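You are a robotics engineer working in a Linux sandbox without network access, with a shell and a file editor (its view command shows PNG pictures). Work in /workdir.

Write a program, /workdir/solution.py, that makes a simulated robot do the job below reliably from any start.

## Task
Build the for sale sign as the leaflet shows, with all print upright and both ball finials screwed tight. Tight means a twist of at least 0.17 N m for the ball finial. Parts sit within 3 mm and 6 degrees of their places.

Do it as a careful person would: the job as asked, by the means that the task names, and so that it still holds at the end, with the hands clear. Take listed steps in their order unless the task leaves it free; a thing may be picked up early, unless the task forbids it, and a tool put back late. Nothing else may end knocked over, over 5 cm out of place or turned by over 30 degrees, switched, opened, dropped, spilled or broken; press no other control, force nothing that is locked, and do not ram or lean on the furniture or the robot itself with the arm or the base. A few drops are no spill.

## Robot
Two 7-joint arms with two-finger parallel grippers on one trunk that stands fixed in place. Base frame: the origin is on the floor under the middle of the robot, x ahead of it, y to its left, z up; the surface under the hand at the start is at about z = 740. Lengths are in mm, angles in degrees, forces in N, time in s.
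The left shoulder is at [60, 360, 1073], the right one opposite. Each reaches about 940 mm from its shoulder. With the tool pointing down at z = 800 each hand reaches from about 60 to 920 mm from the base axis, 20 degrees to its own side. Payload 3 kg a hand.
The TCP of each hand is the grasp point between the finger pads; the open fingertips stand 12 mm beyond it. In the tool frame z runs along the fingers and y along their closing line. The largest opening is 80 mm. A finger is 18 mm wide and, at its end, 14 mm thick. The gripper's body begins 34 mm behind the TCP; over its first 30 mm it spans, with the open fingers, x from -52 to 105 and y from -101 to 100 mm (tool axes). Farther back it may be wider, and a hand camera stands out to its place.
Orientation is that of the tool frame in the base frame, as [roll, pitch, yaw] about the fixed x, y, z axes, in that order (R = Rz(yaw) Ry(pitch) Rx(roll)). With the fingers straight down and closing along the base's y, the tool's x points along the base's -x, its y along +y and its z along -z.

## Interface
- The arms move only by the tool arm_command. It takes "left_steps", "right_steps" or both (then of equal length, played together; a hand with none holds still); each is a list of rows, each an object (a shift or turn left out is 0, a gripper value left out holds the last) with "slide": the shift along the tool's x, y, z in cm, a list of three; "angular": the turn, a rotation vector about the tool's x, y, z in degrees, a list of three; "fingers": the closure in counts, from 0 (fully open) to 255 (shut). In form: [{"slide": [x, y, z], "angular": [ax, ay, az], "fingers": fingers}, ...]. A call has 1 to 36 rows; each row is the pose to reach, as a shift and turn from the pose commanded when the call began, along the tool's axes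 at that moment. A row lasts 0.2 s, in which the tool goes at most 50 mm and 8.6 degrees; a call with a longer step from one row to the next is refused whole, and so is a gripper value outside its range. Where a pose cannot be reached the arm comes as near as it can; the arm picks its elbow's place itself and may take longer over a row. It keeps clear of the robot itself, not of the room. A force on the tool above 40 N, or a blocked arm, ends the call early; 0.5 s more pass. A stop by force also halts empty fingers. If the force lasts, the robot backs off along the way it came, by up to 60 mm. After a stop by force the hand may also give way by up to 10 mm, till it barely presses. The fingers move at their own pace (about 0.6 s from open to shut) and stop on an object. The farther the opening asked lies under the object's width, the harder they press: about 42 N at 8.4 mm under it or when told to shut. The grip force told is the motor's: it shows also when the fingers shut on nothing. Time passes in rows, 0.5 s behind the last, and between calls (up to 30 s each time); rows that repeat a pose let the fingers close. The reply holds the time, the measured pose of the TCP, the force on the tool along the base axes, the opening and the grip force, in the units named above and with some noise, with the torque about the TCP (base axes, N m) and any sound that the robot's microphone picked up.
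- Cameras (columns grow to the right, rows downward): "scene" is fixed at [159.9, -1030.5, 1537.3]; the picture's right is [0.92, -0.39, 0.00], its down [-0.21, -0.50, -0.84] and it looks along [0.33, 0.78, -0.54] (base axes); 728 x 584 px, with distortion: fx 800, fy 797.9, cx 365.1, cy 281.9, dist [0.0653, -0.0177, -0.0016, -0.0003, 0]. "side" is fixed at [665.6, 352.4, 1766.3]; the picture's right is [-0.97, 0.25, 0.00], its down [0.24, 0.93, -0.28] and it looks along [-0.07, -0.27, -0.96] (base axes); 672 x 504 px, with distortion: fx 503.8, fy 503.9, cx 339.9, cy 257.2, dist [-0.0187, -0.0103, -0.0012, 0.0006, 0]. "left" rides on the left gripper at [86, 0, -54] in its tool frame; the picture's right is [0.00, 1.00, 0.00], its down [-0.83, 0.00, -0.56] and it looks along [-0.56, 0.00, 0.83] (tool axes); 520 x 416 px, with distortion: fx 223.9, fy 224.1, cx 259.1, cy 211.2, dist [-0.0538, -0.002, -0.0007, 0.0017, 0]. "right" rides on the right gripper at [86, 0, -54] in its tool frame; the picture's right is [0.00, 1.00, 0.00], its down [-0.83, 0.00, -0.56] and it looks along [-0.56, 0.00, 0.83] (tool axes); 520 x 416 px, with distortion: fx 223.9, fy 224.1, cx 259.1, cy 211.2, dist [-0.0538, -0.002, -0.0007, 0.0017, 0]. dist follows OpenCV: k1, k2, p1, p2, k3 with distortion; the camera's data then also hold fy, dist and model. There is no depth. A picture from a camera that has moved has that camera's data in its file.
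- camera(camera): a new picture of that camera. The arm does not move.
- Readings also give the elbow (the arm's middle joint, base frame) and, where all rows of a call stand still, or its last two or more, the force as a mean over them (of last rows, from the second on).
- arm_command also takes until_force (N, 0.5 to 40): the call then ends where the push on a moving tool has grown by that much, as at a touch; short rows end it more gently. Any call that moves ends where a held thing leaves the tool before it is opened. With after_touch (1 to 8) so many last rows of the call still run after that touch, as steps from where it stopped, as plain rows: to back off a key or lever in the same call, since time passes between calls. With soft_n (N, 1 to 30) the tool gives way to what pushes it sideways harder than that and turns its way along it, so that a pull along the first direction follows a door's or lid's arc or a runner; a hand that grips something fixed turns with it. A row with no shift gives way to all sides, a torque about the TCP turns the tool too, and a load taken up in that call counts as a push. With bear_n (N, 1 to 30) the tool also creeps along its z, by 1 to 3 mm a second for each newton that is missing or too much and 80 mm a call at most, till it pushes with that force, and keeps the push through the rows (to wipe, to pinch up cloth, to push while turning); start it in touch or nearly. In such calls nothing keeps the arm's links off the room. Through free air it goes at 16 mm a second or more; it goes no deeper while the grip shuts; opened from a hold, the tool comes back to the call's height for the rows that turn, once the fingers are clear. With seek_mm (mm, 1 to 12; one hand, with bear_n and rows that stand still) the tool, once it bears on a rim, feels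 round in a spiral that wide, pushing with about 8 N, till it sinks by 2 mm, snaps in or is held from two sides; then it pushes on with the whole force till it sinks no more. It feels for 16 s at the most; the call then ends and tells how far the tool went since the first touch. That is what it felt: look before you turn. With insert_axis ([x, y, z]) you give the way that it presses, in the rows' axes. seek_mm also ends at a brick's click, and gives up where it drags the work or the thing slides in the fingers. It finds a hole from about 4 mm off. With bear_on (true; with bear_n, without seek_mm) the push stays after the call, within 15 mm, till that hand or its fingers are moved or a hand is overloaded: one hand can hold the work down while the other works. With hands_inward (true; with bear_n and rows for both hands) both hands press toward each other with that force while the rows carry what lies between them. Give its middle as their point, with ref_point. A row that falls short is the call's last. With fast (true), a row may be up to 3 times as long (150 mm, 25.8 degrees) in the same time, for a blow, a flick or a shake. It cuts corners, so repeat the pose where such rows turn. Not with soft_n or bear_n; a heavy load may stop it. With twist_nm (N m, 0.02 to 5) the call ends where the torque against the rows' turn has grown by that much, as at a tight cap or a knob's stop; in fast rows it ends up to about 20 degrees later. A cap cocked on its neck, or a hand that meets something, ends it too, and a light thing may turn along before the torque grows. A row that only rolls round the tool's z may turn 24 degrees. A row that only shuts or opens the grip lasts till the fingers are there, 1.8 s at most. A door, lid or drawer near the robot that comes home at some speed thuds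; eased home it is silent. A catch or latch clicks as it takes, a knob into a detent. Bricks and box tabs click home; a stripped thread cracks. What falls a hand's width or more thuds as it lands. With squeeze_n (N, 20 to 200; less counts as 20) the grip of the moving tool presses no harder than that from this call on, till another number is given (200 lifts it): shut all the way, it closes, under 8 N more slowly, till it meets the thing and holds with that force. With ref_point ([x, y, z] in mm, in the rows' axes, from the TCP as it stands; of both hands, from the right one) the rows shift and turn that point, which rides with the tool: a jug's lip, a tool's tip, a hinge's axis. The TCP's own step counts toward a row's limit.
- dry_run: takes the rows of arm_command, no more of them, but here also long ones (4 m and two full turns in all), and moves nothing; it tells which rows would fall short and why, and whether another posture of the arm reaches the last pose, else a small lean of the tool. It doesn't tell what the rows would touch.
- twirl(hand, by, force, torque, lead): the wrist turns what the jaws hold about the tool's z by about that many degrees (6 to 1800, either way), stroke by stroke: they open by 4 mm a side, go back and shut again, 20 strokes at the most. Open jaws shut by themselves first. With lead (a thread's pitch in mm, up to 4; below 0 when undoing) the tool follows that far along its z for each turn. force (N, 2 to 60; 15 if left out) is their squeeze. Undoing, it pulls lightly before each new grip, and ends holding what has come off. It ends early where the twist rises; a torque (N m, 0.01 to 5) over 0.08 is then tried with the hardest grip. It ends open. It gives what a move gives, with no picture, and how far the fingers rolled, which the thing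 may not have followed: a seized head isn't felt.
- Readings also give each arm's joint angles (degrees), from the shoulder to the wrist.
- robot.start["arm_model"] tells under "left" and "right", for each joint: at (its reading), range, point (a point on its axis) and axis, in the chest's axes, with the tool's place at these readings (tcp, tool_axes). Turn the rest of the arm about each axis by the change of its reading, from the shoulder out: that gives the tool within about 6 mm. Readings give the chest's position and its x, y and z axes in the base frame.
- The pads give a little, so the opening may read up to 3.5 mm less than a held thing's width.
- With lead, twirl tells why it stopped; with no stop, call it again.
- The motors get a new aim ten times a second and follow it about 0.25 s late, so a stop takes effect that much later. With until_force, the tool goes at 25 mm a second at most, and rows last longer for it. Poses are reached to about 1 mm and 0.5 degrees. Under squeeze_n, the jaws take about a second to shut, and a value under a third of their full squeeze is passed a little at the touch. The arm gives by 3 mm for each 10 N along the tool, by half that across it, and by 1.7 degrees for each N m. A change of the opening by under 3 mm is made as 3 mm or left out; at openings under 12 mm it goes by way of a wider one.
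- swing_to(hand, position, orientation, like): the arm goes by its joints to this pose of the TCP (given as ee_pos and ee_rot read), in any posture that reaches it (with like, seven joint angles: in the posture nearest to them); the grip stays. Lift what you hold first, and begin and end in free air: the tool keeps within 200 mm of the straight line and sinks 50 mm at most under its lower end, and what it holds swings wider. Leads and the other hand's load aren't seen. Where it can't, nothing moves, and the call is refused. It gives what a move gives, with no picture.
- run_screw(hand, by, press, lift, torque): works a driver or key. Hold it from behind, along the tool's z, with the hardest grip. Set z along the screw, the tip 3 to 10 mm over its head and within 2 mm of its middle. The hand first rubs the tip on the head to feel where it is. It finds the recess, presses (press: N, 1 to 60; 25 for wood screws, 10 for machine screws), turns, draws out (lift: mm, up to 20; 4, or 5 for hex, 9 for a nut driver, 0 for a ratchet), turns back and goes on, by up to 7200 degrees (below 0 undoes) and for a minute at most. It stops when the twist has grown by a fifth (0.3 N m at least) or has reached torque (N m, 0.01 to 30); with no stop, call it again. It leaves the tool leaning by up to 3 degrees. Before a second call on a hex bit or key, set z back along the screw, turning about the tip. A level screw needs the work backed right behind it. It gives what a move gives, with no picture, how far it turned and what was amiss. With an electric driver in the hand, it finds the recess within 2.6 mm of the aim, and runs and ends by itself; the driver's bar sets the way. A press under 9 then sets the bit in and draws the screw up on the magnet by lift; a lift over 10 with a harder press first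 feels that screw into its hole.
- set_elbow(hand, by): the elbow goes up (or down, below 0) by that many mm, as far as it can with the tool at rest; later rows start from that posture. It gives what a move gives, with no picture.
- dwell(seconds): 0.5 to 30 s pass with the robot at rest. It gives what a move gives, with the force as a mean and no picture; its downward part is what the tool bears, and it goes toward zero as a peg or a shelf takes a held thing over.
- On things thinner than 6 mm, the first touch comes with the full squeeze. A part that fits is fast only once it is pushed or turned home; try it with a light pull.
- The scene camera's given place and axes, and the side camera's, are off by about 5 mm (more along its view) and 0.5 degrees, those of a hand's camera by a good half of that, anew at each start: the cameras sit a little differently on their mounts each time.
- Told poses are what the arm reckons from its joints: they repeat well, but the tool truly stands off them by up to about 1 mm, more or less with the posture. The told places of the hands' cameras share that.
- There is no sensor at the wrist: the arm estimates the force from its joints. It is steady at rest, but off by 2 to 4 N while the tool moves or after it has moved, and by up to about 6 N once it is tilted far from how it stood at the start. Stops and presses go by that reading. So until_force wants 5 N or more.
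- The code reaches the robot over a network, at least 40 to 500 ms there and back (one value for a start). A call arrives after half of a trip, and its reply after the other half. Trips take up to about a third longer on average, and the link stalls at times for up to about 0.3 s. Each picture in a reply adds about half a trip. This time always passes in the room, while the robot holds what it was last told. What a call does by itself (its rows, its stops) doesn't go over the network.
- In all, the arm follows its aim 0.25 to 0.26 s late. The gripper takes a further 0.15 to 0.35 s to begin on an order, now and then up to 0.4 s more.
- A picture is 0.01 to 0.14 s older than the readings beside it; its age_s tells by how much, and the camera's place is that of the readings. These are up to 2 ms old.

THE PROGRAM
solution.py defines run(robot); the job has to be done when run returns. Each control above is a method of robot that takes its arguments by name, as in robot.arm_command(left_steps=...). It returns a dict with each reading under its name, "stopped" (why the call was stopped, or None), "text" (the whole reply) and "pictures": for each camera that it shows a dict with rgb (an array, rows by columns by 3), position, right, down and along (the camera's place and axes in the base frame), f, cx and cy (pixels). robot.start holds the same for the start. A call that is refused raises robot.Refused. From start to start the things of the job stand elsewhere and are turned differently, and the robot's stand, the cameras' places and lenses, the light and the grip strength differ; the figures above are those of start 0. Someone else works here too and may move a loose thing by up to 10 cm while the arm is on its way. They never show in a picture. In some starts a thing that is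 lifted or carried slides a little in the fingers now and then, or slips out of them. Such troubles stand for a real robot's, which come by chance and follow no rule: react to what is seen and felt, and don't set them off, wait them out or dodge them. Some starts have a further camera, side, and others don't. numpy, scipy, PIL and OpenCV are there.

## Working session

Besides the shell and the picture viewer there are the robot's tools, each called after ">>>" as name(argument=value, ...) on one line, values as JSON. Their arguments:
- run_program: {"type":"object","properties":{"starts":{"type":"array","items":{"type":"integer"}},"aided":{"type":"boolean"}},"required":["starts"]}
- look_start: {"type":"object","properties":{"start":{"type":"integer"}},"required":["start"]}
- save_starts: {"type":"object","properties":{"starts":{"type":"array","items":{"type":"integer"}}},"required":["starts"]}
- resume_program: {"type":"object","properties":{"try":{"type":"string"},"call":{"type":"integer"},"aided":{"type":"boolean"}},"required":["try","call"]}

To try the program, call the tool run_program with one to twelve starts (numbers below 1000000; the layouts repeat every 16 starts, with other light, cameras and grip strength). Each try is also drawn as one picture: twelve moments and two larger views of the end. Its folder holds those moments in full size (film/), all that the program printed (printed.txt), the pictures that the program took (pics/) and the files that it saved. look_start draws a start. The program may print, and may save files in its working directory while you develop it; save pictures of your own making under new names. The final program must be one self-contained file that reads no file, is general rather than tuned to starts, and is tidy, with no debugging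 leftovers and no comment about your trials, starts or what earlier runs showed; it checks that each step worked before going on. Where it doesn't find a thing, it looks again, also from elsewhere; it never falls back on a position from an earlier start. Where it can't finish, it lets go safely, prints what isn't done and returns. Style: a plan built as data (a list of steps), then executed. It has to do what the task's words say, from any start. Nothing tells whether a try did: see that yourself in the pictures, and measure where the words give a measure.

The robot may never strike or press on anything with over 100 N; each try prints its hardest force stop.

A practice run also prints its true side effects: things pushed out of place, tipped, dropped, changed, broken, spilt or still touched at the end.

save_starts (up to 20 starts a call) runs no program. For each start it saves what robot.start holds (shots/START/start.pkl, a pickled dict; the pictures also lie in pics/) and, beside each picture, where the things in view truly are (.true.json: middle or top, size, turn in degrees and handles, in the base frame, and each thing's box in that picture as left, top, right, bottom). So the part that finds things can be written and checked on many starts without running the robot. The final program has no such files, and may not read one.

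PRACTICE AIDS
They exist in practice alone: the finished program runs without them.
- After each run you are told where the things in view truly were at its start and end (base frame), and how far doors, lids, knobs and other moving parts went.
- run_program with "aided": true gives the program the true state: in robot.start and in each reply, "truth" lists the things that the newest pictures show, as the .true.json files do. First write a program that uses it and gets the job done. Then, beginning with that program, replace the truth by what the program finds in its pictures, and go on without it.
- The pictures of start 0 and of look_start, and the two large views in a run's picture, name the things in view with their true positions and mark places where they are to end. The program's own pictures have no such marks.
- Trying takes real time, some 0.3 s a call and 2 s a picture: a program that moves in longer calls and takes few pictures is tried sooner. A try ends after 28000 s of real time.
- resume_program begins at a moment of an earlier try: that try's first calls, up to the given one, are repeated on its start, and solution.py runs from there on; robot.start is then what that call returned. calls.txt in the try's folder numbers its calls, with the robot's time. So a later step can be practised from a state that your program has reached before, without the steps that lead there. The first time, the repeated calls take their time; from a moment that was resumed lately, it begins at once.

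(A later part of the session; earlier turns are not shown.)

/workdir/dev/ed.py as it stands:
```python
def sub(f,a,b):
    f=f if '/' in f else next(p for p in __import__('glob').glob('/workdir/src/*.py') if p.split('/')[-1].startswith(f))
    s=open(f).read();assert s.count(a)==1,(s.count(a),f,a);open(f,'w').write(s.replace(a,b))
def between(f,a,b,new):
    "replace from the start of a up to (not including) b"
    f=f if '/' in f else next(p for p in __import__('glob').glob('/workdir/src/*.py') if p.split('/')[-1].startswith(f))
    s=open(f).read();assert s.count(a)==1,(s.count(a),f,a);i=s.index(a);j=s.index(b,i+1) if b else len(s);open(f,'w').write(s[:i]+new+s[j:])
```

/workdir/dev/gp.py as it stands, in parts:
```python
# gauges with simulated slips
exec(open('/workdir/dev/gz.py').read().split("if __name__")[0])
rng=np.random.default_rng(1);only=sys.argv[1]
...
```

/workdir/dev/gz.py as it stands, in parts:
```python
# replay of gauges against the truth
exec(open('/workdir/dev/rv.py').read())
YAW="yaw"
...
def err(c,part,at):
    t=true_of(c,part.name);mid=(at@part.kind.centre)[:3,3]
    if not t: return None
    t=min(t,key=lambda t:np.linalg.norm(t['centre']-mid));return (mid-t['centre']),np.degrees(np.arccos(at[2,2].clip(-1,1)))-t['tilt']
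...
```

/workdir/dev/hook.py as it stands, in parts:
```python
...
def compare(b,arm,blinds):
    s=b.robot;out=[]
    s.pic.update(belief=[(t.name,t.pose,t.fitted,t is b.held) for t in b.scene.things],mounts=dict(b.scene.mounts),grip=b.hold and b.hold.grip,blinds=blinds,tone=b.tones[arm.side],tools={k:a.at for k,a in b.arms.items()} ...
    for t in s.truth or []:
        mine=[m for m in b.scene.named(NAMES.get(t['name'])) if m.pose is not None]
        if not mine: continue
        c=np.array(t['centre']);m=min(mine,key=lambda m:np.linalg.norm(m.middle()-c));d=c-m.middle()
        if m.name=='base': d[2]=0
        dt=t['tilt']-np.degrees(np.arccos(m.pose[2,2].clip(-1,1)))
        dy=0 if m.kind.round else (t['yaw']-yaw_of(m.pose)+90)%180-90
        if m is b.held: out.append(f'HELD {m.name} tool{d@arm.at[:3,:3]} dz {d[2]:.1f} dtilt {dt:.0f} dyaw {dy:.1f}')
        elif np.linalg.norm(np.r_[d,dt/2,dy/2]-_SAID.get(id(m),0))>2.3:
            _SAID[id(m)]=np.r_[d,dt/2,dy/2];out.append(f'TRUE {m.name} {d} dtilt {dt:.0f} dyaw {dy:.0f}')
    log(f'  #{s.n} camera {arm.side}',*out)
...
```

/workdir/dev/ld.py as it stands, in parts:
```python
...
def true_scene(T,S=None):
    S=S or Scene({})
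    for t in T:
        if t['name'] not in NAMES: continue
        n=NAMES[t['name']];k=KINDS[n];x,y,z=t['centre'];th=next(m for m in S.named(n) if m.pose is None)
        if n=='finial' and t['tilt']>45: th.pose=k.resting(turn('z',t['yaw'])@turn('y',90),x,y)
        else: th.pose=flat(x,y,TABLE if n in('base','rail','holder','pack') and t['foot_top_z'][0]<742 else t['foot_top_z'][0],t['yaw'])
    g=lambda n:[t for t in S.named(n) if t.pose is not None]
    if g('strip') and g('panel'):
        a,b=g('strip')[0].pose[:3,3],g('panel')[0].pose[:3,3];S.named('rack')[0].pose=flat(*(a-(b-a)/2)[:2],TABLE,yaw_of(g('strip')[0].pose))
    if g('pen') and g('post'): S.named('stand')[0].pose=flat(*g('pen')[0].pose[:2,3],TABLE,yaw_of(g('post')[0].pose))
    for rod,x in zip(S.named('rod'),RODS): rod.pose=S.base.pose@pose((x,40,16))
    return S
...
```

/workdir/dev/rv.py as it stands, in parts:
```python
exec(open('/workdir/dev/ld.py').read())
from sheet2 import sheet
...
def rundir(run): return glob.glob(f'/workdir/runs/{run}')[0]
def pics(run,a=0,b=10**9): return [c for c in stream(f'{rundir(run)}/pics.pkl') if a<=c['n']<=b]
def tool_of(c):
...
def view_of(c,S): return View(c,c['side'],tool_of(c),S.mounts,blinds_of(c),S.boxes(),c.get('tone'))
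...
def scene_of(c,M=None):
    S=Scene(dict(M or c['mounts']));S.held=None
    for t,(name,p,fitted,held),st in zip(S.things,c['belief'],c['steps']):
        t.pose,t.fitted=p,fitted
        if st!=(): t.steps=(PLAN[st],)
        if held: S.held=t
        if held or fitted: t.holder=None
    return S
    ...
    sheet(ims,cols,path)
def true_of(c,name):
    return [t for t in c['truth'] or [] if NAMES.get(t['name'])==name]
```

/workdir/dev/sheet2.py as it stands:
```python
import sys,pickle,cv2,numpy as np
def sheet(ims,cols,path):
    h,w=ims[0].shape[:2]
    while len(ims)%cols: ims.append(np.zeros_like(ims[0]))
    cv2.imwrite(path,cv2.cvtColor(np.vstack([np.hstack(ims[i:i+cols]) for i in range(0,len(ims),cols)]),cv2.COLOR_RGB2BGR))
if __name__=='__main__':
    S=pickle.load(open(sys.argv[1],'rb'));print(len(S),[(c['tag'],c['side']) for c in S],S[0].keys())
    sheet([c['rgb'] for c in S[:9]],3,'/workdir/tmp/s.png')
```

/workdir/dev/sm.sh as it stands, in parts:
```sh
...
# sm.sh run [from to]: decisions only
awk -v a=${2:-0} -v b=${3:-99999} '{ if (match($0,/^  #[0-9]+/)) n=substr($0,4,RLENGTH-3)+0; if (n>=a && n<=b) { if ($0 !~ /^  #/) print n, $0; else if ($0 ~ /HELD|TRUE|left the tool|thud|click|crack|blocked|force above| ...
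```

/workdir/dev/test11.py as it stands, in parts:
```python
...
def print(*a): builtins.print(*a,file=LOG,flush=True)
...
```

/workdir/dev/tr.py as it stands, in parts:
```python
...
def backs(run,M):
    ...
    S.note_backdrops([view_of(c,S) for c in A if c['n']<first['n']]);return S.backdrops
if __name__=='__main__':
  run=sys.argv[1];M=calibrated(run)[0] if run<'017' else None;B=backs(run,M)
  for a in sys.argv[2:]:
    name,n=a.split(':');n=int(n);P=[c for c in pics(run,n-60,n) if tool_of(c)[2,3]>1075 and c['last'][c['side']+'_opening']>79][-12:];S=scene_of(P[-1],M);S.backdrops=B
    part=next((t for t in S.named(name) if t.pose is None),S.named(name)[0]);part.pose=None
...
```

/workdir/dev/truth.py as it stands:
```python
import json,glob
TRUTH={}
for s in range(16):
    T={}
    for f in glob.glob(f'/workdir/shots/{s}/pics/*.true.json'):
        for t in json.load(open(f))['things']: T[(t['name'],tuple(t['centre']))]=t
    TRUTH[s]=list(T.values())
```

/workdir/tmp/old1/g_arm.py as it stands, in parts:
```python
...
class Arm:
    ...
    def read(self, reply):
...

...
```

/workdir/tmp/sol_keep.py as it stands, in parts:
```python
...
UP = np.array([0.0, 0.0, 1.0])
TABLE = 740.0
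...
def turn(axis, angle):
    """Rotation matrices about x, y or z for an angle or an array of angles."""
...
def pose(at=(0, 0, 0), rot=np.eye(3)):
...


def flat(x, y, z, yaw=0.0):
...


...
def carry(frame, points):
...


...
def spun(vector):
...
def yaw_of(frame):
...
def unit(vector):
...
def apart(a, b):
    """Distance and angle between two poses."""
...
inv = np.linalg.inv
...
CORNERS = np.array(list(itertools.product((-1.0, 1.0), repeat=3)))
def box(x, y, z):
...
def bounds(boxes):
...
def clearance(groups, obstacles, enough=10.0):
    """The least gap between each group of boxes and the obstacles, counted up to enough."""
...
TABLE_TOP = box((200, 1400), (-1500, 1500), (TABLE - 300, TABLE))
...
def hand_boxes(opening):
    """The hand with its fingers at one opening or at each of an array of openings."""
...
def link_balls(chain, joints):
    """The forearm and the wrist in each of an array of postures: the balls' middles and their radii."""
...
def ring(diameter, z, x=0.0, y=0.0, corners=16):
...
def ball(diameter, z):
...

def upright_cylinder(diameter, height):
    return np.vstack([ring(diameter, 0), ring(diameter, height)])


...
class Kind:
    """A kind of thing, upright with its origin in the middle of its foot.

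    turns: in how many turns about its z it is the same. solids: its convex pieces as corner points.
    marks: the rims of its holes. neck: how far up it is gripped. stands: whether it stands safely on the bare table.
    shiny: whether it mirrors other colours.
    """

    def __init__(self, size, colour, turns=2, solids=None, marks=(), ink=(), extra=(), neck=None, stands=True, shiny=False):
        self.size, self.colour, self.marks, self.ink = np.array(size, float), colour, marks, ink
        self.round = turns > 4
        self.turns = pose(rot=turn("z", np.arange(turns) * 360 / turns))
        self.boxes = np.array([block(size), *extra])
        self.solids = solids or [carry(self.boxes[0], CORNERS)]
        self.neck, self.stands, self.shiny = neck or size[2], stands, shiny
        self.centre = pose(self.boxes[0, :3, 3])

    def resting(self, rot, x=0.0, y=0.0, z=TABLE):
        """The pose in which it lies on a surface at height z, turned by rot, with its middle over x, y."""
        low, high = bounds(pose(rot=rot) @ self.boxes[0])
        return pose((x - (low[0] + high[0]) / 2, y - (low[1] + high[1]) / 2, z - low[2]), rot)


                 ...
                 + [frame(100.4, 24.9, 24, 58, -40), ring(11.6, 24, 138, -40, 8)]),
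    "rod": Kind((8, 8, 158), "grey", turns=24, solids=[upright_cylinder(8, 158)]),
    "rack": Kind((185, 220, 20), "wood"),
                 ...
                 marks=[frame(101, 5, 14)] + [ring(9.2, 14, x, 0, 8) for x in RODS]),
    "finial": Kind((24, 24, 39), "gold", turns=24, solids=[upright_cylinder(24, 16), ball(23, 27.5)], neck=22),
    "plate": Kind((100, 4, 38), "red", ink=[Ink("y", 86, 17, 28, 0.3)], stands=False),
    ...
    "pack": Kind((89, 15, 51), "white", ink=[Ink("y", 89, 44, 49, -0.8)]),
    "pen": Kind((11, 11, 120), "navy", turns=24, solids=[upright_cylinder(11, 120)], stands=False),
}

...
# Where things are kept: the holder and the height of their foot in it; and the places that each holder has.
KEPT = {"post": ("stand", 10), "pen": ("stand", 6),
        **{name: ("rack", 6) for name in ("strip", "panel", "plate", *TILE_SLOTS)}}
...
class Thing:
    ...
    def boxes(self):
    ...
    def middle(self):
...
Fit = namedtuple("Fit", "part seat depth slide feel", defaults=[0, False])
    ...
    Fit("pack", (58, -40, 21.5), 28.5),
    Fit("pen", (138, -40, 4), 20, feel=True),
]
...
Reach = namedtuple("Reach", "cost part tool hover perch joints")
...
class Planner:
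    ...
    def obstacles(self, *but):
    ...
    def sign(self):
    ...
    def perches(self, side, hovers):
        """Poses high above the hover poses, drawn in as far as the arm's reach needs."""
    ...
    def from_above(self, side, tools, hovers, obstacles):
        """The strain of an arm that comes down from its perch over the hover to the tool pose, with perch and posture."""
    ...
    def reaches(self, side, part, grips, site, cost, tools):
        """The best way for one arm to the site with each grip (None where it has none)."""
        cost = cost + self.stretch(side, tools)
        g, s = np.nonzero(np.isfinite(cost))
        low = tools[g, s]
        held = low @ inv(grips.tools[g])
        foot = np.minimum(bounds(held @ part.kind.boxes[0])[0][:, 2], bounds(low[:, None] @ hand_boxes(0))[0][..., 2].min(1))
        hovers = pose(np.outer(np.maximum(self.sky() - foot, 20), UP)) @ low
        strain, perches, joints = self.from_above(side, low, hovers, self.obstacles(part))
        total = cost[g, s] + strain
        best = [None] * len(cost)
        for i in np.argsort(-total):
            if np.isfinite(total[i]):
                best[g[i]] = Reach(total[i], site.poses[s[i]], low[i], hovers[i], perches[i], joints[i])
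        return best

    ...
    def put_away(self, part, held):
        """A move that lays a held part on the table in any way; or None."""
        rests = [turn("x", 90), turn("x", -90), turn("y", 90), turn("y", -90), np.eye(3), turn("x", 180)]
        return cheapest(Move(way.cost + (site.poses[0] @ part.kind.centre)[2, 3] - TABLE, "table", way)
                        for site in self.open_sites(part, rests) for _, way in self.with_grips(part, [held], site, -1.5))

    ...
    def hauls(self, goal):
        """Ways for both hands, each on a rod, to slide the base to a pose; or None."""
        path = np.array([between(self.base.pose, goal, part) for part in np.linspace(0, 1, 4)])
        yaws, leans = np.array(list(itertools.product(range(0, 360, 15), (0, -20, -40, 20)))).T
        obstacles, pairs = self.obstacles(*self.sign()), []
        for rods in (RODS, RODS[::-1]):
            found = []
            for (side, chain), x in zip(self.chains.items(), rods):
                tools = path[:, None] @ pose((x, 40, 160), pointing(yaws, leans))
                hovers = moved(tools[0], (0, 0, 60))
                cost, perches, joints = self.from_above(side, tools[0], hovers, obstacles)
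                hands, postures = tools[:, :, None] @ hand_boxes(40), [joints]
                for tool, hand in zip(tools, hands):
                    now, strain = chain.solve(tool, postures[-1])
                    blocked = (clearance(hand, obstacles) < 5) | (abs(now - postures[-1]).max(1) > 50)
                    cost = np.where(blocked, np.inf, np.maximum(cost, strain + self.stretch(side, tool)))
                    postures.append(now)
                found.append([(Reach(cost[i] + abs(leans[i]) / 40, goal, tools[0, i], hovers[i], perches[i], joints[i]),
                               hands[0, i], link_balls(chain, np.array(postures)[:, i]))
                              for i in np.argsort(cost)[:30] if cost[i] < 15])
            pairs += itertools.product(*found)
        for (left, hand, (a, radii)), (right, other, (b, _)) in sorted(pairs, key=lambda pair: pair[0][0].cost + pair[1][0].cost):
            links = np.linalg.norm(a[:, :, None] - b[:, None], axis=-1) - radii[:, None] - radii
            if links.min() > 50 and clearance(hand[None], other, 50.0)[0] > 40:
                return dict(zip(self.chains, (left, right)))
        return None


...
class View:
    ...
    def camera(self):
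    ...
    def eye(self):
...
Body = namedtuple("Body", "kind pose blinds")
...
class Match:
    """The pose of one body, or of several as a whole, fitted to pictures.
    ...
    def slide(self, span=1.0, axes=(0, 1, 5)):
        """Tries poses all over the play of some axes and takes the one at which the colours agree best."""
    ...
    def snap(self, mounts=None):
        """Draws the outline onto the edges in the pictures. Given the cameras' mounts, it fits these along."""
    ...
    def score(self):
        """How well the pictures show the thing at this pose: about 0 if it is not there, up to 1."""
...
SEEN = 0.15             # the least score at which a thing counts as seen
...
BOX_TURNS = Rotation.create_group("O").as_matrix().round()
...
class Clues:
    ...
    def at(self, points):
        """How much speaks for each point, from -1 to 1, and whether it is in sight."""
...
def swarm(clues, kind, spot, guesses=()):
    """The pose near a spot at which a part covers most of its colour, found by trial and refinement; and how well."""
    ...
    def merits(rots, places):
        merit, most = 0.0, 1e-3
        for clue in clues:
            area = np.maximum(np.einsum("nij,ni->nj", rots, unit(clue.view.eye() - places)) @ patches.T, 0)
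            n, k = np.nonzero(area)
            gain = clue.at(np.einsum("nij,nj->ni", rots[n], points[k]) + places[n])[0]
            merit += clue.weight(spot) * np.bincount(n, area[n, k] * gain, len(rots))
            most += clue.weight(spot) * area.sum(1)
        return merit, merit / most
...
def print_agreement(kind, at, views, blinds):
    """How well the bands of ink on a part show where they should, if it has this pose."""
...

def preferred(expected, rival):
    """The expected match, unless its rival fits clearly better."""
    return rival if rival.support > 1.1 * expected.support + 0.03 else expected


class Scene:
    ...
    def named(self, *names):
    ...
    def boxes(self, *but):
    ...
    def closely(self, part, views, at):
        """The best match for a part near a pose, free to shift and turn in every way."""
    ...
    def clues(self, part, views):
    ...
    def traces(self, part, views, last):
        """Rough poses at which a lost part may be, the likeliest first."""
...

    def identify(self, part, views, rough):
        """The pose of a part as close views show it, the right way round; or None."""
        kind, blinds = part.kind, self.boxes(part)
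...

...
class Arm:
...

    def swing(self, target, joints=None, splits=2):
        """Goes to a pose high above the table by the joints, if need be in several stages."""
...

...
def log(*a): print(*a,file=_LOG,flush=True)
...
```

```bash
cd /workdir && cp -r src tmp/src_018 && cat > tmp/e1.py <<'EOF'
exec(open('/workdir/dev/ed.py').read())
# ---- A pen
sub('c_','''def upright_cylinder(diameter, height):
    return np.vstack([ring(diameter, 0), ring(diameter, height)])
''','''def lathe(*rings):
    """A round solid through rings, each given by its diameter and height."""
    return np.vstack([ring(diameter, z) for diameter, z in rings])
''')
sub('c_','solids=[upright_cylinder(8, 158)]','solids=[lathe((8, 0), (8, 158))]')
sub('c_','solids=[upright_cylinder(24, 16), ball(23, 27.5)]','solids=[lathe((24, 0), (24, 16)), ball(23, 27.5)]')
sub('c_','''    "pen": Kind((11, 11, 120), "navy", turns=24, solids=[upright_cylinder(11, 120)], stands=False),
''','''    "pen": Kind((11, 11, 89), "navy", turns=24, solids=[lathe((10.5, 0), (11, 19), (9, 86.5), (6, 88.5))], stands=False,
                extra=[box((-5, 5), (-5, 5), (-31, 0))],
                tip=Kind((8, 8, 31), "grey", turns=24, solids=[lathe((8, 0), (2, -31))], shiny=True)),
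''')
sub('c_','''    shiny: whether it mirrors other colours.
    """

    def __init__(self, size, colour, turns=2, solids=None, marks=(), ink=(), extra=(), neck=None, stands=True, shiny=False):
''','''    shiny: whether it mirrors other colours. extra: the boxes of what juts out of it. tip: how its point below the foot looks.
    """

    def __init__(self, size, colour, turns=2, solids=None, marks=(), ink=(), extra=(), tip=None, neck=None, stands=True,
                 shiny=False):
''')
sub('c_','''        self.neck, self.stands, self.shiny = neck or size[2], stands, shiny
        self.centre = pose(self.boxes[0, :3, 3])
''','''        self.neck, self.stands, self.shiny, self.tip = neck or size[2], stands, shiny, tip
        self.centre = pose(self.boxes[0, :3, 3])
''')
sub('c_','"pen": ("stand", 6)','"pen": ("stand", 37)')
sub('c_','Fit("pen", (138, -40, 4), 20, feel=True)','Fit("pen", (138, -40, 35), 20, feel=True)')
sub('d_','''        foot = np.minimum(bounds(held @ part.kind.boxes[0])[0][:, 2], bounds(low[:, None] @ hand_boxes(0))[0][..., 2].min(1))
''','''        foot = bounds(np.concatenate([held[:, None] @ part.kind.boxes, low[:, None] @ hand_boxes(0)], 1))[0][..., 2].min(1)
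''')
sub('d_','''        rests = [turn("x", 90), turn("x", -90), turn("y", 90), turn("y", -90), np.eye(3), turn("x", 180)]
''','''        rests = [turn("x", 90), turn("x", -90), turn("y", 90), turn("y", -90)] + [np.eye(3), turn("x", 180)] * (not part.kind.tip)
''')
# ---- H hauls
sub('d_','''        obstacles, pairs = self.obstacles(*self.sign()), []
''','''        obstacles, pairs = self.obstacles(*self.sign()), []
''')
sub('d_','''                cost, perches, joints = self.from_above(side, tools[0], hovers, obstacles)
                hands, postures''','''                cost, perches, joints = self.from_above(side, tools[0], hovers, obstacles)
                pulls = unit(np.diff(tools[..., :3, 3], axis=0))
                slippery = 10 * (1 - (pulls * tools[1:, :, :3, 1]).sum(-1) ** 2).mean(0) + abs(leans) / 40
                hands, postures''')
sub('d_','''                found.append([(Reach(cost[i] + abs(leans[i]) / 40, goal, tools[0, i], hovers[i], perches[i], joints[i]),
                               hands[0, i], link_balls(chain, np.array(postures)[:, i]))
                              for i in np.argsort(cost)[:30] if cost[i] < 15])''','''                found.append([(Reach(cost[i] + slippery[i], goal, tools[0, i], hovers[i], perches[i], joints[i]),
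                               hands[0, i], link_balls(chain, np.array(postures)[:, i]))
                              for i in np.argsort(cost + slippery)[:40] if cost[i] < 15])''')
# ---- G
sub('g_','splits=2','splits=3')
EOF
python3 tmp/e1.py
python3 - <<'EOF'
exec(open('/workdir/dev/ed.py').read())
sub('/workdir/dev/rv.py',"        t.pose,t.fitted=p,fitted\n","        t.pose,t.fitted=p,fitted\n        if name=='pen' and p is not None and not c.get('ver'): t.pose=p@pose((0,0,31))\n")
sub('/workdir/dev/rv.py',"def true_of(c,name):\n","def mid_of(part,at): return (at@part.kind.centre@pose((0,0,-15.5*(part.name=='pen'))))[:3,3]\ndef true_of(c,name):\n")
sub('/workdir/dev/gz.py',"mid=(at@part.kind.centre)[:3,3]","mid=mid_of(part,at)")
sub('/workdir/dev/hook.py',"s.pic.update(belief","s.pic.update(ver=2,belief")
sub('/workdir/dev/hook.py',"d=c-m.middle()\n","d=c-m.middle()+15.5*m.pose[:3,2]*(m.name=='pen')\n")
sub('/workdir/dev/ld.py',"        else: th.pose=flat(x,y,TABLE if","        elif n=='pen': th.pose=flat(x,y,t['foot_top_z'][0]+31,t['yaw'])\n        else: th.pose=flat(x,y,TABLE if")
EOF
time python3 dev/gz.py pen 018_start72 018_start73 018_start75 018_start78 018_start74 2>&1 | cut -c1-150
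```

```text
start72 929 pen [-0.2 -0.6  0. ] | [-0.4 -0.5 -0.4] t1 r-0 s0.79 sup0.82 dyaw-14.9
start72 932 pen [-0.5 -0.1  1.1] | [-0.4 -0.2 -0.1] t-0 r2 s0.72 sup0.82 dyaw-14.4
start72 938 pen [-0.9 -1.   0.4] | [-0.7 -1.  -0.9] t0 r2 s0.70 sup0.79 dyaw-14.4
start73 755 pen [ 0.6  0.2 -0.2] | [ 0.8  0.4 -0.2] t0 r-0 s0.70 sup0.91 dyaw-74.8
start73 758 pen [-0.1  0.1  2.5] | [0.1 0.1 0.3] t0 r-0 s0.72 sup0.90 dyaw-75.5
start73 764 pen [0.5 0.5 2. ] | [ 0.5  0.5 -0.1] t1 r-0 s0.72 sup0.87 dyaw-75.5
start73 949 pen [ 0.3 -0.6  3.9] | [ 0.2 -0.7 -0.6] t0 r0 s0.64 sup0.57 dyaw-47.8
start73 952 pen [ 0.  -0.9  1.3] | [ 0.1 -0.9 -1.1] t-0 r-0 s0.75 sup0.63 dyaw-47.7
start73 958 pen [-0.5 -0.7  0.4] | [-0.8 -0.9 -0.4] t0 r0 s0.82 sup0.56 dyaw-47.3
start73 1223 pen [-1.1 -0.4  4. ] | [ 0.2 -0.2 -0.7] t-1 r1 s0.77 sup0.73 dyaw-61.3
start73 1226 pen [0.5 0.3 0.8] | [ 0.6  0.1 -1.1] t0 r-0 s0.78 sup0.72 dyaw-61.8
start73 1232 pen [ 0.3 -0.1  1.1] | [-0.3 -0.2 -1.1] t0 r0 s0.79 sup0.72 dyaw-61.8
start73 1483 pen [0.  0.4 3.7] | [ 0.3 -0.2 -0.3] t1 r0 s0.69 sup0.68 dyaw-37.6
start73 1486 pen [-0.3 -0.7  1. ] | [-0.3 -0.8 -1.2] t-1 r-0 s0.77 sup0.66 dyaw-37.7
start73 1492 pen [-0.2 -0.5  0.2] | [-0.6 -0.6 -0.9] t1 r0 s0.80 sup0.56 dyaw-37.7
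start75 807 pen [-0.3 -0.7 -0.2] | [-1.  -0.6  0. ] t0 r0 s0.87 sup0.75 dyaw44.7
start75 810 pen [-1.1 -0.4  2.1] | [-1.  -0.3  0.3] t1 r1 s0.88 sup0.75 dyaw44.7
start75 816 pen [-0.3 -0.6  2.2] | [-0.6 -0.4  0.4] t0 r0 s0.86 sup0.73 dyaw45.2
start78 794 pen [-0.1  0.1  0.6] | [ 0.1  0.  -0.7] t1 r-0 s0.78 sup0.92 dyaw60.2
start78 797 pen [-0.   0.7  0.6] | [-0.7  0.7 -0.4] t-1 r0 s0.77 sup0.93 dyaw59.7
start78 803 pen [-1.2 -0.2  0.4] | [-0.9 -0.3 -1.7] t-0 r1 s0.77 sup0.85 dyaw59.7
start78 883 pen [-0.2  0.   3.8] | [-0.3  0.3  2.1] t-8 r1 s0.53 sup0.61 dyaw-5.0
start74 973 pen [0.7 0.  0. ] | [ 0.3 -0.1 -0.7] t0 r0 s0.76 sup0.61 dyaw89.5
start74 976 pen [0.9 0.3 0.5] | [ 0.8  0.3 -1. ] t-1 r-0 s0.78 sup0.54 dyaw89.5
start74 982 pen [-0.4  0.   0.5] | [-0.8 -0.1 -0.2] t1 r1 s0.78 sup0.54 dyaw89.5
start74 1077 pen [-0.1  0.1  3.9] | [-0.2 -0.2  0.3] t0 r-0 s0.80 sup0.76 dyaw-86.8
start74 1080 pen [0.4 0.  1.7] | [0.5 0.  0.4] t-1 r1 s0.81 sup0.73 dyaw-86.8
start74 1086 pen [ 0.6 -0.   1.9] | [0.3 0.  0.4] t0 r1 s0.84 sup0.72 dyaw-86.8
start74 1167 pen [-0.2  0.7  4.8] | [-0.5  0.7  0.8] t0 r-0 s0.79 sup0.73 dyaw8.8
start74 1170 pen [0.4 0.1 1.8] | [ 0.7  0.2 -0. ] t0 r0 s0.82 sup0.73 dyaw9.3
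start74 1176 pen [ 0.5 -0.3  2.3] | [ 0.3 -0.3  0.1] t1 r0 s0.81 sup0.62 dyaw9.2
start74 1257 pen [-0.5  0.4  4.3] | [-0.3  0.3 -0.1] t0 r0 s0.80 sup0.79 dyaw-78.7
start74 1260 pen [-1.2 -0.2  0.7] | [-0.9 -0.2  0.1] t-0 r1 s0.80 sup0.76 dyaw-78.7
start74 1266 pen [-0.1 -0.   1.9] | [-0.4 -0.1 -0. ] t1 r1 s0.83 sup0.72 dyaw-78.7
start74 1347 pen [0.5 0.  3.8] | [-0.1 -0.1  0.1] t-0 r-3 s0.79 sup0.78 dyaw69.2
start74 1350 pen [0.4 0.5 1.8] | [ 0.4  0.6 -0.8] t0 r-0 s0.78 sup0.71 dyaw69.2
start74 1356 pen [-0.1 -0.2  0.6] | [-0.2 -0.1 -0.4] t0 r1 s0.80 sup0.64 dyaw68.6
start74 1437 pen [-0.6  0.3  4.5] | [-0.2  0.5  0. ] t0 r2 s0.82 sup0.75 dyaw62.6
start74 1440 pen [0.1 0.2 0.6] | [-0.4  0.3 -0.1] t0 r1 s0.84 sup0.69 dyaw62.6
start74 1446 pen [ 0.3 -0.5  1.1] | [ 0.3 -0.5 -0.5] t0 r0 s0.86 sup0.68 dyaw63.1
real	1m16.515s
user	1m7.763s
sys	0m1.342s
```

```bash
cd /workdir && cat > tmp/e2.py <<'EOF'
exec(open('/workdir/dev/ed.py').read())
# ---- C shiny
sub('f_f','''            area = np.maximum(np.einsum("nij,ni->nj", rots, unit(clue.view.eye() - places)) @ patches.T, 0)
''','''            sights = unit(clue.view.eye() - places)
            area = np.maximum(np.einsum("nij,ni->nj", rots, sights) @ patches.T, 0)
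            if kind.shiny:
                mirrored = 2 * area * (rots[:, 2] @ patches.T) / (patches ** 2).sum(1) - sights[:, 2:]
                area *= np.where(mirrored > 0, 1, 0.1)
''')
between('f_s','    def identify(self',None,'''    def merit(self, part, match):
        """How credible a match for a loose part is, by the pictures and by what bears the part."""
        kind, at = part.kind, match.pose
        borne = clearance((at @ kind.boxes)[None], np.r_[[TABLE_TOP], self.boxes(part)])[0] < 2.5
        plain = apart(at, levelled(kind, at))[1] < 3
        tip = Match([Body(kind.tip, at, self.boxes(part))], match.views, np.zeros(6)).score() if kind.tip else 0
        return (match.score() * match.agreement + tip / 2) * (0.7 + 0.2 * borne + 0.1 * (borne and plain))

    def identify(self, part, views, rough):
        """The pose of a part as close views show it, the right way round; or None."""
        kind, blinds = part.kind, self.boxes(part)
        better, share = swarm(self.clues(part, views), kind, (rough @ kind.centre)[:3, 3], [rough])
        spins = [spin for spin in BOX_TURNS if abs(abs(spin) @ kind.size - kind.size).max() < 11]
        shapes = {tuple(abs(spin) @ kind.size) + (spin[2, 2] * kind.round,): spin for spin in spins}
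        guesses = [at @ kind.centre @ pose(rot=spin) @ inv(kind.centre) for at in (better, rough) for spin in shapes.values()]
        matches = [self.closely(part, views, at) for at in guesses]
        for at in guesses:
            rest = kind.resting(levelled(kind, at)[:3, :3], *(at @ kind.centre)[:2, 3])
            matches.append(self.match(part, views, (10, 10, 0, 0, 0, 10), rest).slide().slide(0.3).snap())
        match = max(matches, key=lambda match: self.merit(part, match))
        log('   identify',part.name,round(float(share),2),[(round(m.score(),2),round(self.merit(part,m),2)) for m in matches])  #DEV
        if share < 0.1 or match.score() < SEEN:
            return None
        spins = [np.eye(3)] + [spin for spin in spins if abs(abs(spin) @ kind.size - kind.size).max() < 5]
        ways = [match.pose @ kind.centre @ pose(rot=spin) @ inv(kind.centre) for spin in spins]
        log('   print',[round(float(print_agreement(kind,at,views,blinds))*1000) for at in ways])  #DEV
        return self.settled(part, views, max(ways, key=lambda at: print_agreement(kind, at, views, blinds)))

    def settled(self, part, views, at):
        """A measured pose, made exact if the part rests plainly on the table or on top of the base or a holder."""
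        kind, level = part.kind, levelled(part.kind, at)
        for height in (0, 20, 24, 28):
            rest = kind.resting(level[:3, :3], *(at @ kind.centre)[:2, 3], TABLE + height)
            off = abs(carry(rest @ kind.boxes[0], CORNERS) - carry(rolled(kind, at) @ kind.boxes[0], CORNERS))[:, 2].max()
            if off < (3.5 if height == 0 else 1.9):
                return self.match(part, views, (2, 2, 0, 0, 0, 3), rest).snap().pose
        return rolled(kind, at)
''')
sub('f_s','''        plain = apart(at, levelled(kind, at))[1] < 3
''','''        plain = apart(rolled(kind, at), levelled(kind, at))[1] < 3
''')
sub('f_s','''def preferred(expected, rival):''','''def rolled(kind, at):
    """The same pose; a lying round part is counted as rolled so that its y is level."""
    lying = kind.round and abs(at[2, 2]) < 0.7
    return at @ pose(rot=turn("z", lying * np.degrees(np.arctan2(at[2, 1], at[2, 0]))))


def levelled(kind, at):
    """A pose, turned so that the face of the part that looks most nearly up is level."""
    rot = rolled(kind, at)[:3, :3]
    k = abs(rot[2]).argmax()
    up = rot[:, k] * np.sign(rot[2, k])
    return pose(at[:3, 3], spun(unit(np.cross(up, UP)) * np.degrees(np.arccos(min(up[2], 1)))) @ rot)


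def preferred(expected, rival):''')
EOF
python3 tmp/e2.py
cat > dev/idn.py <<'EOF'
# idn.py RUN... : replays identify against the truth (env P part)
exec(open('/workdir/dev/tr.py').read().split("if __name__")[0])
import re
for run in sys.argv[1:]:
    L=open(rundir(run)+'/log.txt').read().split('\n');n=0;jobs=[];tr=None
    for l in L:
        m=re.match(r'  #(\d+)',l)
        if m: n=int(m[1])
        if l.startswith('   traces'): tr=n
        if l.startswith(('TAKE','MOVE','FETCH')): tr=None
        if l.startswith('   identify'):
            name=re.match(r'   identify ([a-z ]+) ',l)[1]
            if os.environ.get('P',name)==name: jobs.append((n,name,tr))
    if not jobs: continue
    B=backs(run,None);cache={}
    for n,name,tr in jobs:
        A=pics(run,(tr or n)-60,n);close=[]
        for c in A[::-1]:
            if close and (close[-1]['n']-c['n']>12 or tr and c['n']<=tr or any(b[3] for b in c['belief']) and not tr) or len(close)>=3: break
            close.append(c)
        close=close[::-1];S=scene_of(close[-1]);S.backdrops=B;V=[view_of(c,S) for c in close]
        aim=np.linalg.lstsq(np.vstack([np.eye(3)-np.outer(d,d) for d in [v.camera()[:3,:3]@(0,0,1) for v in V]]),np.concatenate([(np.eye(3)-np.outer(d,d))@v.eye() for v in V for d in [v.camera()[:3,2]]]),rcond=None)[0]
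        T=[t for c in close for t in true_of(c,name)]
        if tr:
            part=next((t for t in S.named(name) if t.pose is None),S.named(name)[0])
            last=[p@pose((0,0,31*(name=='pen' and not c.get('ver')))) for c in pics(run,0,tr) for t,(nm,p,*_) in zip(S.things,c['belief']) if t is part and p is not None][-1]
            part.pose=None
            if (tr,name) not in cache:
                P=[c for c in A if c['n']<=tr and tool_of(c)[2,3]>1075 and c['last'][c['side']+'_opening']>79][-12:]
                cache[tr,name]=S.traces(part,[view_of(c,S) for c in P],last)
            R=cache[tr,name]
            if not R: print(run[4:],n,name,'no traces');continue
            rough=min(R,key=lambda at:np.linalg.norm(mid_of(part,at)[:2]-aim[:2]));rank=[r is rough for r in R].index(True)
        else:
            part=min((t for t in S.named(name) if t.pose is not None),key=lambda t:np.linalg.norm(t.middle()-aim));rough=part.pose;rank='-'
        t0=time.time();VERB[0]=int(os.environ.get('V',0));at=S.identify(part,V,rough);VERB[0]=0
        t=min(T,key=lambda t:np.linalg.norm(t['centre']-mid_of(part,rough)),default=None)
        print(run[4:],n,name,'views',len(V),'rank',rank,'rough',mid_of(part,rough),'true',t and (t['centre'],t['tilt'],t['yaw']),'->',None if at is None else (mid_of(part,at)-(t['centre'] if t else 0),round(np.degrees(np.arccos(at[2,2].clip(-1,1)))),round(yaw_of(at))),f'{time.time()-t0:.0f}s',flush=True)
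EOF
grep -c "   identify" runs/01[78]*/log.txt | tr '\n' ' '
(python3 dev/idn.py 018_start76 018_start72 018_start73 018_start77 > tmp/a.txt 2>&1 &  python3 dev/idn.py 018_start74 018_start75 018_start78 > tmp/b.txt 2>&1; wait); cat tmp/a.txt tmp/b.txt | sed 's/array//' | cut -c1-190
```

```text
runs/017_start64/log.txt:12 runs/017_start65/log.txt:0 runs/017_start66/log.txt:13 runs/017_start67/log.txt:2 runs/017_start68/log.txt:11 runs/017_start69/log.txt:11 runs/017_start70/log.txt:10 runs/017_start71/log.txt:14 runs/018_start72/log.txt:5 runs/018_start73/log.txt:19 runs/018_start74/log.txt:12 runs/018_start75/log.txt:4 runs/018_start76/log.txt:7 runs/018_start77/log.txt:5 runs/018_start78/log.txt:5 start76 594 holder views 3 rank - rough [400.5  60.4 756.4] true ([401.0, 61.0, 757.0], 0, -180.0) -> (([-0.5, -0. ,  0. ]), 0, 180) 3s
start76 647 holder views 3 rank 0 rough [401.7  62.  756.1] true ([401.0, 61.0, 757.0], 0, -180.0) -> (([-0.3,  0.1,  0. ]), 0, 0) 3s
start76 701 holder views 3 rank 0 rough [399.8  55.6 756.1] true ([400.0, 55.0, 757.0], 0, 180.0) -> (([-0.3, -0.1,  0. ]), 0, 0) 3s
start76 755 holder views 3 rank 0 rough [401.2  46.4 756.4] true ([401.0, 47.0, 757.0], 0, -180.0) -> (([-0.1, -0.5,  0. ]), 0, 180) 3s
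start76 809 holder views 3 rank 0 rough [402.5  43.2 756.9] true ([401.0, 43.0, 757.0], 0, -179.0) -> (([0.1, 0.1, 0. ]), 0, 1) 3s
start76 863 holder views 3 rank 0 rough [402.8  43.1 756.6] true ([402.0, 43.0, 757.0], 0, 180.0) -> (([ 0. , -0.3,  0. ]), 0, 0) 3s
start76 1060 pen views 3 rank 0 rough [472.8 -66.2 832.8] true ([472.0, -66.0, 804.0], 0, 59.0) -> (([-0.6,  0.5,  0.4]), 0, -104) 1s
start72 193 strip views 3 rank 0 rough [721.1 385.5 767.6] true ([720.0, 388.0, 762.0], 0, -87.0) -> (([2.4, 0.2, 0.9]), 8, -87) 3s
start72 205 teal tile views 3 rank 0 rough [598.9 443.1 774.5] true ([598.0, 443.0, 769.0], 0, -87.0) -> (([-0.4, -2.3,  1.4]), 1, 92) 2s
start72 506 plate views 3 rank 0 rough [663.5 385.5 769.2] true ([663.0, 385.0, 765.0], 0, -87.0) -> (([-3.8, -0.5,  0. ]), 168, 93) 2s
start72 625 orange tile views 3 rank 0 rough [535.5 388.7 744.1] true ([534.0, 387.0, 743.0], 90, -76.0) -> (([0.1, 0.3, 0. ]), 90, 104) 2s
start72 637 green tile views 3 rank 0 rough [556.5 313.4 745.2] true ([555.0, 312.0, 743.0], 90, -86.0) -> (([0.1, 0.5, 0. ]), 90, 95) 2s
start73 271 rail views 3 rank 0 rough [ 393.8 -171.9  750.4] true ([391.0, -177.0, 747.0], 0, 79.0) -> (([-0.7, -0.7,  0. ]), 0, -101) 3s
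start73 838 pen views 3 rank 0 rough [278.4 564.9 756.6] true ([573.0, -224.0, 804.0], 0, 59.0) -> None 1s
start73 916 pen views 3 rank 0 rough [276.1 601.6 756.6] true ([573.0, -224.0, 804.0], 0, 59.0) -> (([-300.2,  787.3,  -64.7]), 89, -90) 2s
start73 929 pen views 3 rank 1 rough [ 573.5 -224.3  798.7] true ([573.0, -224.0, 804.0], 0, 59.0) -> (([-0.5, -0.3, -0.2]), 1, -149) 2s
start73 1018 pen views 3 rank 1 rough [276.1 566.1 751.9] true ([572.0, -226.0, 804.0], 2, 61.0) -> (([-298.4,  790.3,  -64.5]), 90, 89) 2s
start73 1058 pen views 3 rank 1 rough [279.7 565.6 761.9] true ([572.0, -226.0, 804.0], 2, 61.0) -> (([-298.1,  795.3,  -64.6]), 90, 89) 2s
start73 1098 pen views 3 rank 1 rough [275.7 573.7 750.1] true ([572.0, -226.0, 804.0], 2, 61.0) -> (([-298.6,  797. ,  -65. ]), 90, -91) 2s
start73 1138 pen views 3 rank 1 rough [277.4 602.  756.1] true ([572.0, -226.0, 804.0], 2, 61.0) -> (([-299.6,  801.3,  -64.9]), 88, -89) 2s
start73 1178 pen views 3 rank 0 rough [276.9 604.7 754.5] true ([572.0, -226.0, 804.0], 2, 61.0) -> None 2s
start73 1190 pen views 3 rank 0 rough [276.9 604.7 754.5] true ([572.0, -226.0, 804.0], 2, 61.0) -> (([-303.7,  790.9,  -58.5]), 90, -90) 2s
start73 1202 pen views 3 rank 1 rough [ 571.7 -225.9  828.4] true ([572.0, -226.0, 804.0], 2, 61.0) -> (([-0.8, -0.3,  0.8]), 2, 58) 1s
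start73 1318 pen views 3 rank 1 rough [276.2 574.  749.3] true ([573.0, -225.0, 804.0], 0, -135.0) -> (([-299.5,  798. ,  -65. ]), 90, -90) 2s
start73 1358 pen views 3 rank 0 rough [276.4 602.9 757.7] true ([573.0, -225.0, 804.0], 0, -135.0) -> (([-299.4,  789.7,  -64.3]), 90, 89) 2s
start73 1370 pen views 3 rank 0 rough [276.4 602.9 757.7] true ([573.0, -225.0, 804.0], 0, -135.0) -> (([-300. ,  802.7,  -65.3]), 90, -91) 2s
start73 1410 pen views 3 rank 0 rough [277.3 569.4 752.5] true ([573.0, -225.0, 804.0], 0, -135.0) -> (([-300.8,  799.8,  -65. ]), 89, -91) 2s
start73 1450 pen views 3 rank 0 rough [277.7 572.7 750.8] true ([573.0, -225.0, 804.0], 0, -135.0) -> (([-300. ,  801. ,  -65.4]), 89, -90) 2s
start73 1463 pen views 3 rank 1 rough [ 573.5 -224.1  829. ] true ([573.0, -225.0, 804.0], 0, -135.0) -> (([-0.4,  0.3,  0.1]), 0, -58) 1s
start73 1566 pen views 3 rank 1 rough [276.9 572.2 750.9] true ([574.0, -225.0, 804.0], 1, -129.0) -> (([-301. ,  786.3,  -65.9]), 90, -91) 1s
start73 1606 pen views 3 rank 0 rough [277.5 566.2 752.6] true ([574.0, -225.0, 804.0], 1, -129.0) -> (([-305.9,  789.6,  -58.5]), 90, -116) 2s
start77 643 holder views 3 rank 0 rough [ 358.9 -323.6  757.6] true ([358.0, -326.0, 757.0], 0, -58.0) -> (([ 0.9, -0.8,  0. ]), 0, -59) 3s
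start77 808 pen views 3 rank 1 rough [783.2  30.1 815.3] true ([783.0, 31.0, 804.0], 0, -86.0) -> (([ 0.7, -1.6,  1.2]), 1, -73) 1s
start77 898 pen views 3 rank 0 rough [788.4  31.7 832. ] true ([787.0, 32.0, 804.0], 3, -85.0) -> (([ 0.3, -0.7,  1.4]), 4, -126) 1s
start77 988 pen views 3 rank 0 rough [789.   30.4 833.7] true ([787.0, 31.0, 804.0], 4, -83.0) -> (([ 1.5, -1. ,  1. ]), 4, -113) 1s
start77 1078 pen views 3 rank 1 rough [788.   28.2 815.7] true ([787.0, 29.0, 804.0], 3, -70.0) -> (([0.4, 0.4, 1.7]), 4, 138) 1s
start74 76 finial views 3 rank - rough [898.1 -95.5 752. ] true ([879.0, -102.0, 752.0], 92, 49.0) -> (([-0. ,  0.4,  0. ]), 90, -35) 1s
start74 115 rail views 3 rank - rough [460.8 240.4 747.3] true ([461.0, 241.0, 747.0], 0, -180.0) -> (([ 0.4, -0.4,  0. ]), 0, 0) 3s
start74 212 finial views 3 rank - rough [399.9  -0.6 752.1] true ([399.0, 0.0, 752.0], 92, 179.0) -> (([0.7, 0.5, 0. ]), 90, 91) 2s
start74 547 finial views 3 rank 0 rough [ 766.4 -291.4  755.1] true ([767.0, -290.0, 752.0], 92, -170.0) -> (([0.1, 0.2, 0. ]), 90, 101) 2s
start74 841 holder views 3 rank 0 rough [ 487.4 -425.4  756.9] true ([488.0, -426.0, 757.0], 0, -4.0) -> (([-0.1, -0.3,  0. ]), 0, -4) 3s
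start74 916 pack views 3 rank - rough [ 490.8 -419.4  765.2] true ([490.0, -419.0, 765.0], 0, 180.0) -> (([ 0.3, -0.7,  0.5]), 0, 180) 3s
start74 1057 pen views 3 rank 0 rough [ 529.8 -256.9  830. ] true ([530.0, -257.0, 804.0], 0, -76.0) -> (([ 0.1, -0.9,  0.1]), 1, -62) 1s
start74 1147 pen views 3 rank 1 rough [ 530.9 -257.9  815.1] true ([531.0, -257.0, 804.0], 0, -20.0) -> (([-0.9, -0.5, -0.1]), 1, -109) 2s
start74 1237 pen views 3 rank 0 rough [ 530.2 -256.6  832.9] true ([530.0, -257.0, 804.0], 0, 64.0) -> (([0.1, 0. , 0.2]), 0, -103) 1s
start74 1327 pen views 3 rank 0 rough [ 529.7 -259.2  800.3] true ([529.0, -259.0, 804.0], 3, 152.0) -> (([-0. , -0.6, -0.1]), 3, -31) 1s
start74 1416 pen views 3 rank 0 rough [ 534.9 -256.2  829.7] true ([534.0, -256.0, 804.0], 4, -176.0) -> (([-0.5, -0. ,  0.5]), 4, -21) 1s
start74 1507 pen views 3 rank 0 rough [ 527.7 -258.8  829.6] true ([528.0, -258.0, 804.0], 3, -170.0) -> (([-0.2, -0.6, -0. ]), 3, -134) 1s
Traceback (most recent call last):
  File "/workdir/dev/idn.py", line 15, in <module>
    B=backs(run,None);cache={}
  File "<string>", line 4, in backs
StopIteration
```

```bash
cd /workdir && python3 - <<'EOF'
exec(open('/workdir/dev/rv.py').read())
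ims=[]
for run,n in (('018_start72',506),('018_start73',916)):
    for c in pics(run,n-12,n)[-3:]:
        ims.append(c['rgb'])
sheet(ims,3,'/workdir/tmp/s.png')
EOF
V=1 P=plate python3 dev/idn.py 018_start72 | cut -c1-250; V=1 P=pen python3 dev/idn.py 018_start73 | head -12| sed 's/np.float64//g' | cut -c1-250
```

```text
   identify plate 0.57 [(np.float64(0.87), np.float64(0.71)), (np.float64(0.83), np.float64(0.68)), (np.float64(0.56), np.float64(0.4)), (np.float64(0.61), np.float64(0.29))]
   print [-1, 5, 5, -1, -1]
start72 506 plate views 3 rank 0 rough [663.5 385.5 769.2] true ([663.0, 385.0, 765.0], 0, -87.0) -> (array([-3.8, -0.5,  0. ]), 168, 93) 2s
   identify pen 0.2 [((0.21), (0.17)), ((0.2), (0.2)), ((0.06), (0.07)), ((0.06), (0.11)), ((0.12), (0.12)), ((0.14), (0.22)), ((0.13), (0.13)), ((0.14), (0.22))]
start73 838 pen views 3 rank 0 rough [278.4 564.9 756.6] true ([573.0, -224.0, 804.0], 0, 59.0) -> None 1s
   identify pen 0.22 [((0.24), (0.24)), ((0.11), (0.12)), ((0.18), (0.2)), ((0.14), (0.15)), ((0.14), (0.2)), ((0.13), (0.14)), ((0.14), (0.2)), ((0.13), (0.14))]
   print [0, 0, 0, 0, 0, 0, 0, 0, 0]
start73 916 pen views 3 rank 0 rough [276.1 601.6 756.6] true ([573.0, -224.0, 804.0], 0, 59.0) -> (array([-300.2,  787.3,  -64.7]), 89, -90) 1s
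   identify pen 0.81 [((0.89), (0.95)), ((0.8), (0.47)), ((0.81), (0.46)), ((0.89), (0.97)), ((0.79), (0.66)), ((0.79), (0.83)), ((0.8), (0.83)), ((0.78), (0.67))]
   print [0, 0, 0, 0, 0, 0, 0, 0, 0]
start73 929 pen views 3 rank 1 rough [ 573.5 -224.3  798.7] true ([573.0, -224.0, 804.0], 0, 59.0) -> (array([-0.5, -0.3, -0.2]), 1, -149) 1s
   identify pen 0.52 [((0.27), (0.29)), ((0.28), (0.34)), ((0.22), (0.24)), ((0.22), (0.26)), ((0.18), (0.24)), ((0.19), (0.23)), ((0.18), (0.26)), ((0.19), (0.23))]
   print [0, 0, 0, 0, 0, 0, 0, 0, 0]
start73 1018 pen views 3 rank 1 rough [276.1 566.1 751.9] true ([572.0, -226.0, 804.0], 2, 61.0) -> (array([-298.4,  790.3,  -64.5]), 90, 89) 1s
   identify pen 0.26 [((0.21), (0.28)), ((0.21), (0.23)), ((0.14), (0.12)), ((0.13), (0.18)), ((0.16), (0.23)), ((0.15), (0.26)), ((0.15), (0.25)), ((0.16), (0.22))]Traceback (most recent call last):
  File "/workdir/dev/idn.py", line 36, in <module>
    t0=time.time();VERB[0]=int(os.environ.get('V',0));at=S.identify(part,V,rough);VERB[0]=0
                                                         ~~~~~~~~~~^^^^^^^^^^^^^^
  File "/workdir/src/f_scene.py", line 237, in identify
    log('   print',[round(float(print_agreement(kind,at,views,blinds))*1000) for at in ways])  #DEV
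    ~~~^^^^^^^^^^^^^^^^^^^^^^^^^^^^^^^^^^^^^^^^^^^^^^^^^^^^^^^^^^^^^^^^^^^^^^^^^^^^^^^^^^^^^^
  File "<string>", line 8, in log
BrokenPipeError: [Errno 32] Broken pipe
Exception ignored on flushing sys.stdout:
BrokenPipeError: [Errno 32] Broken pipe
```

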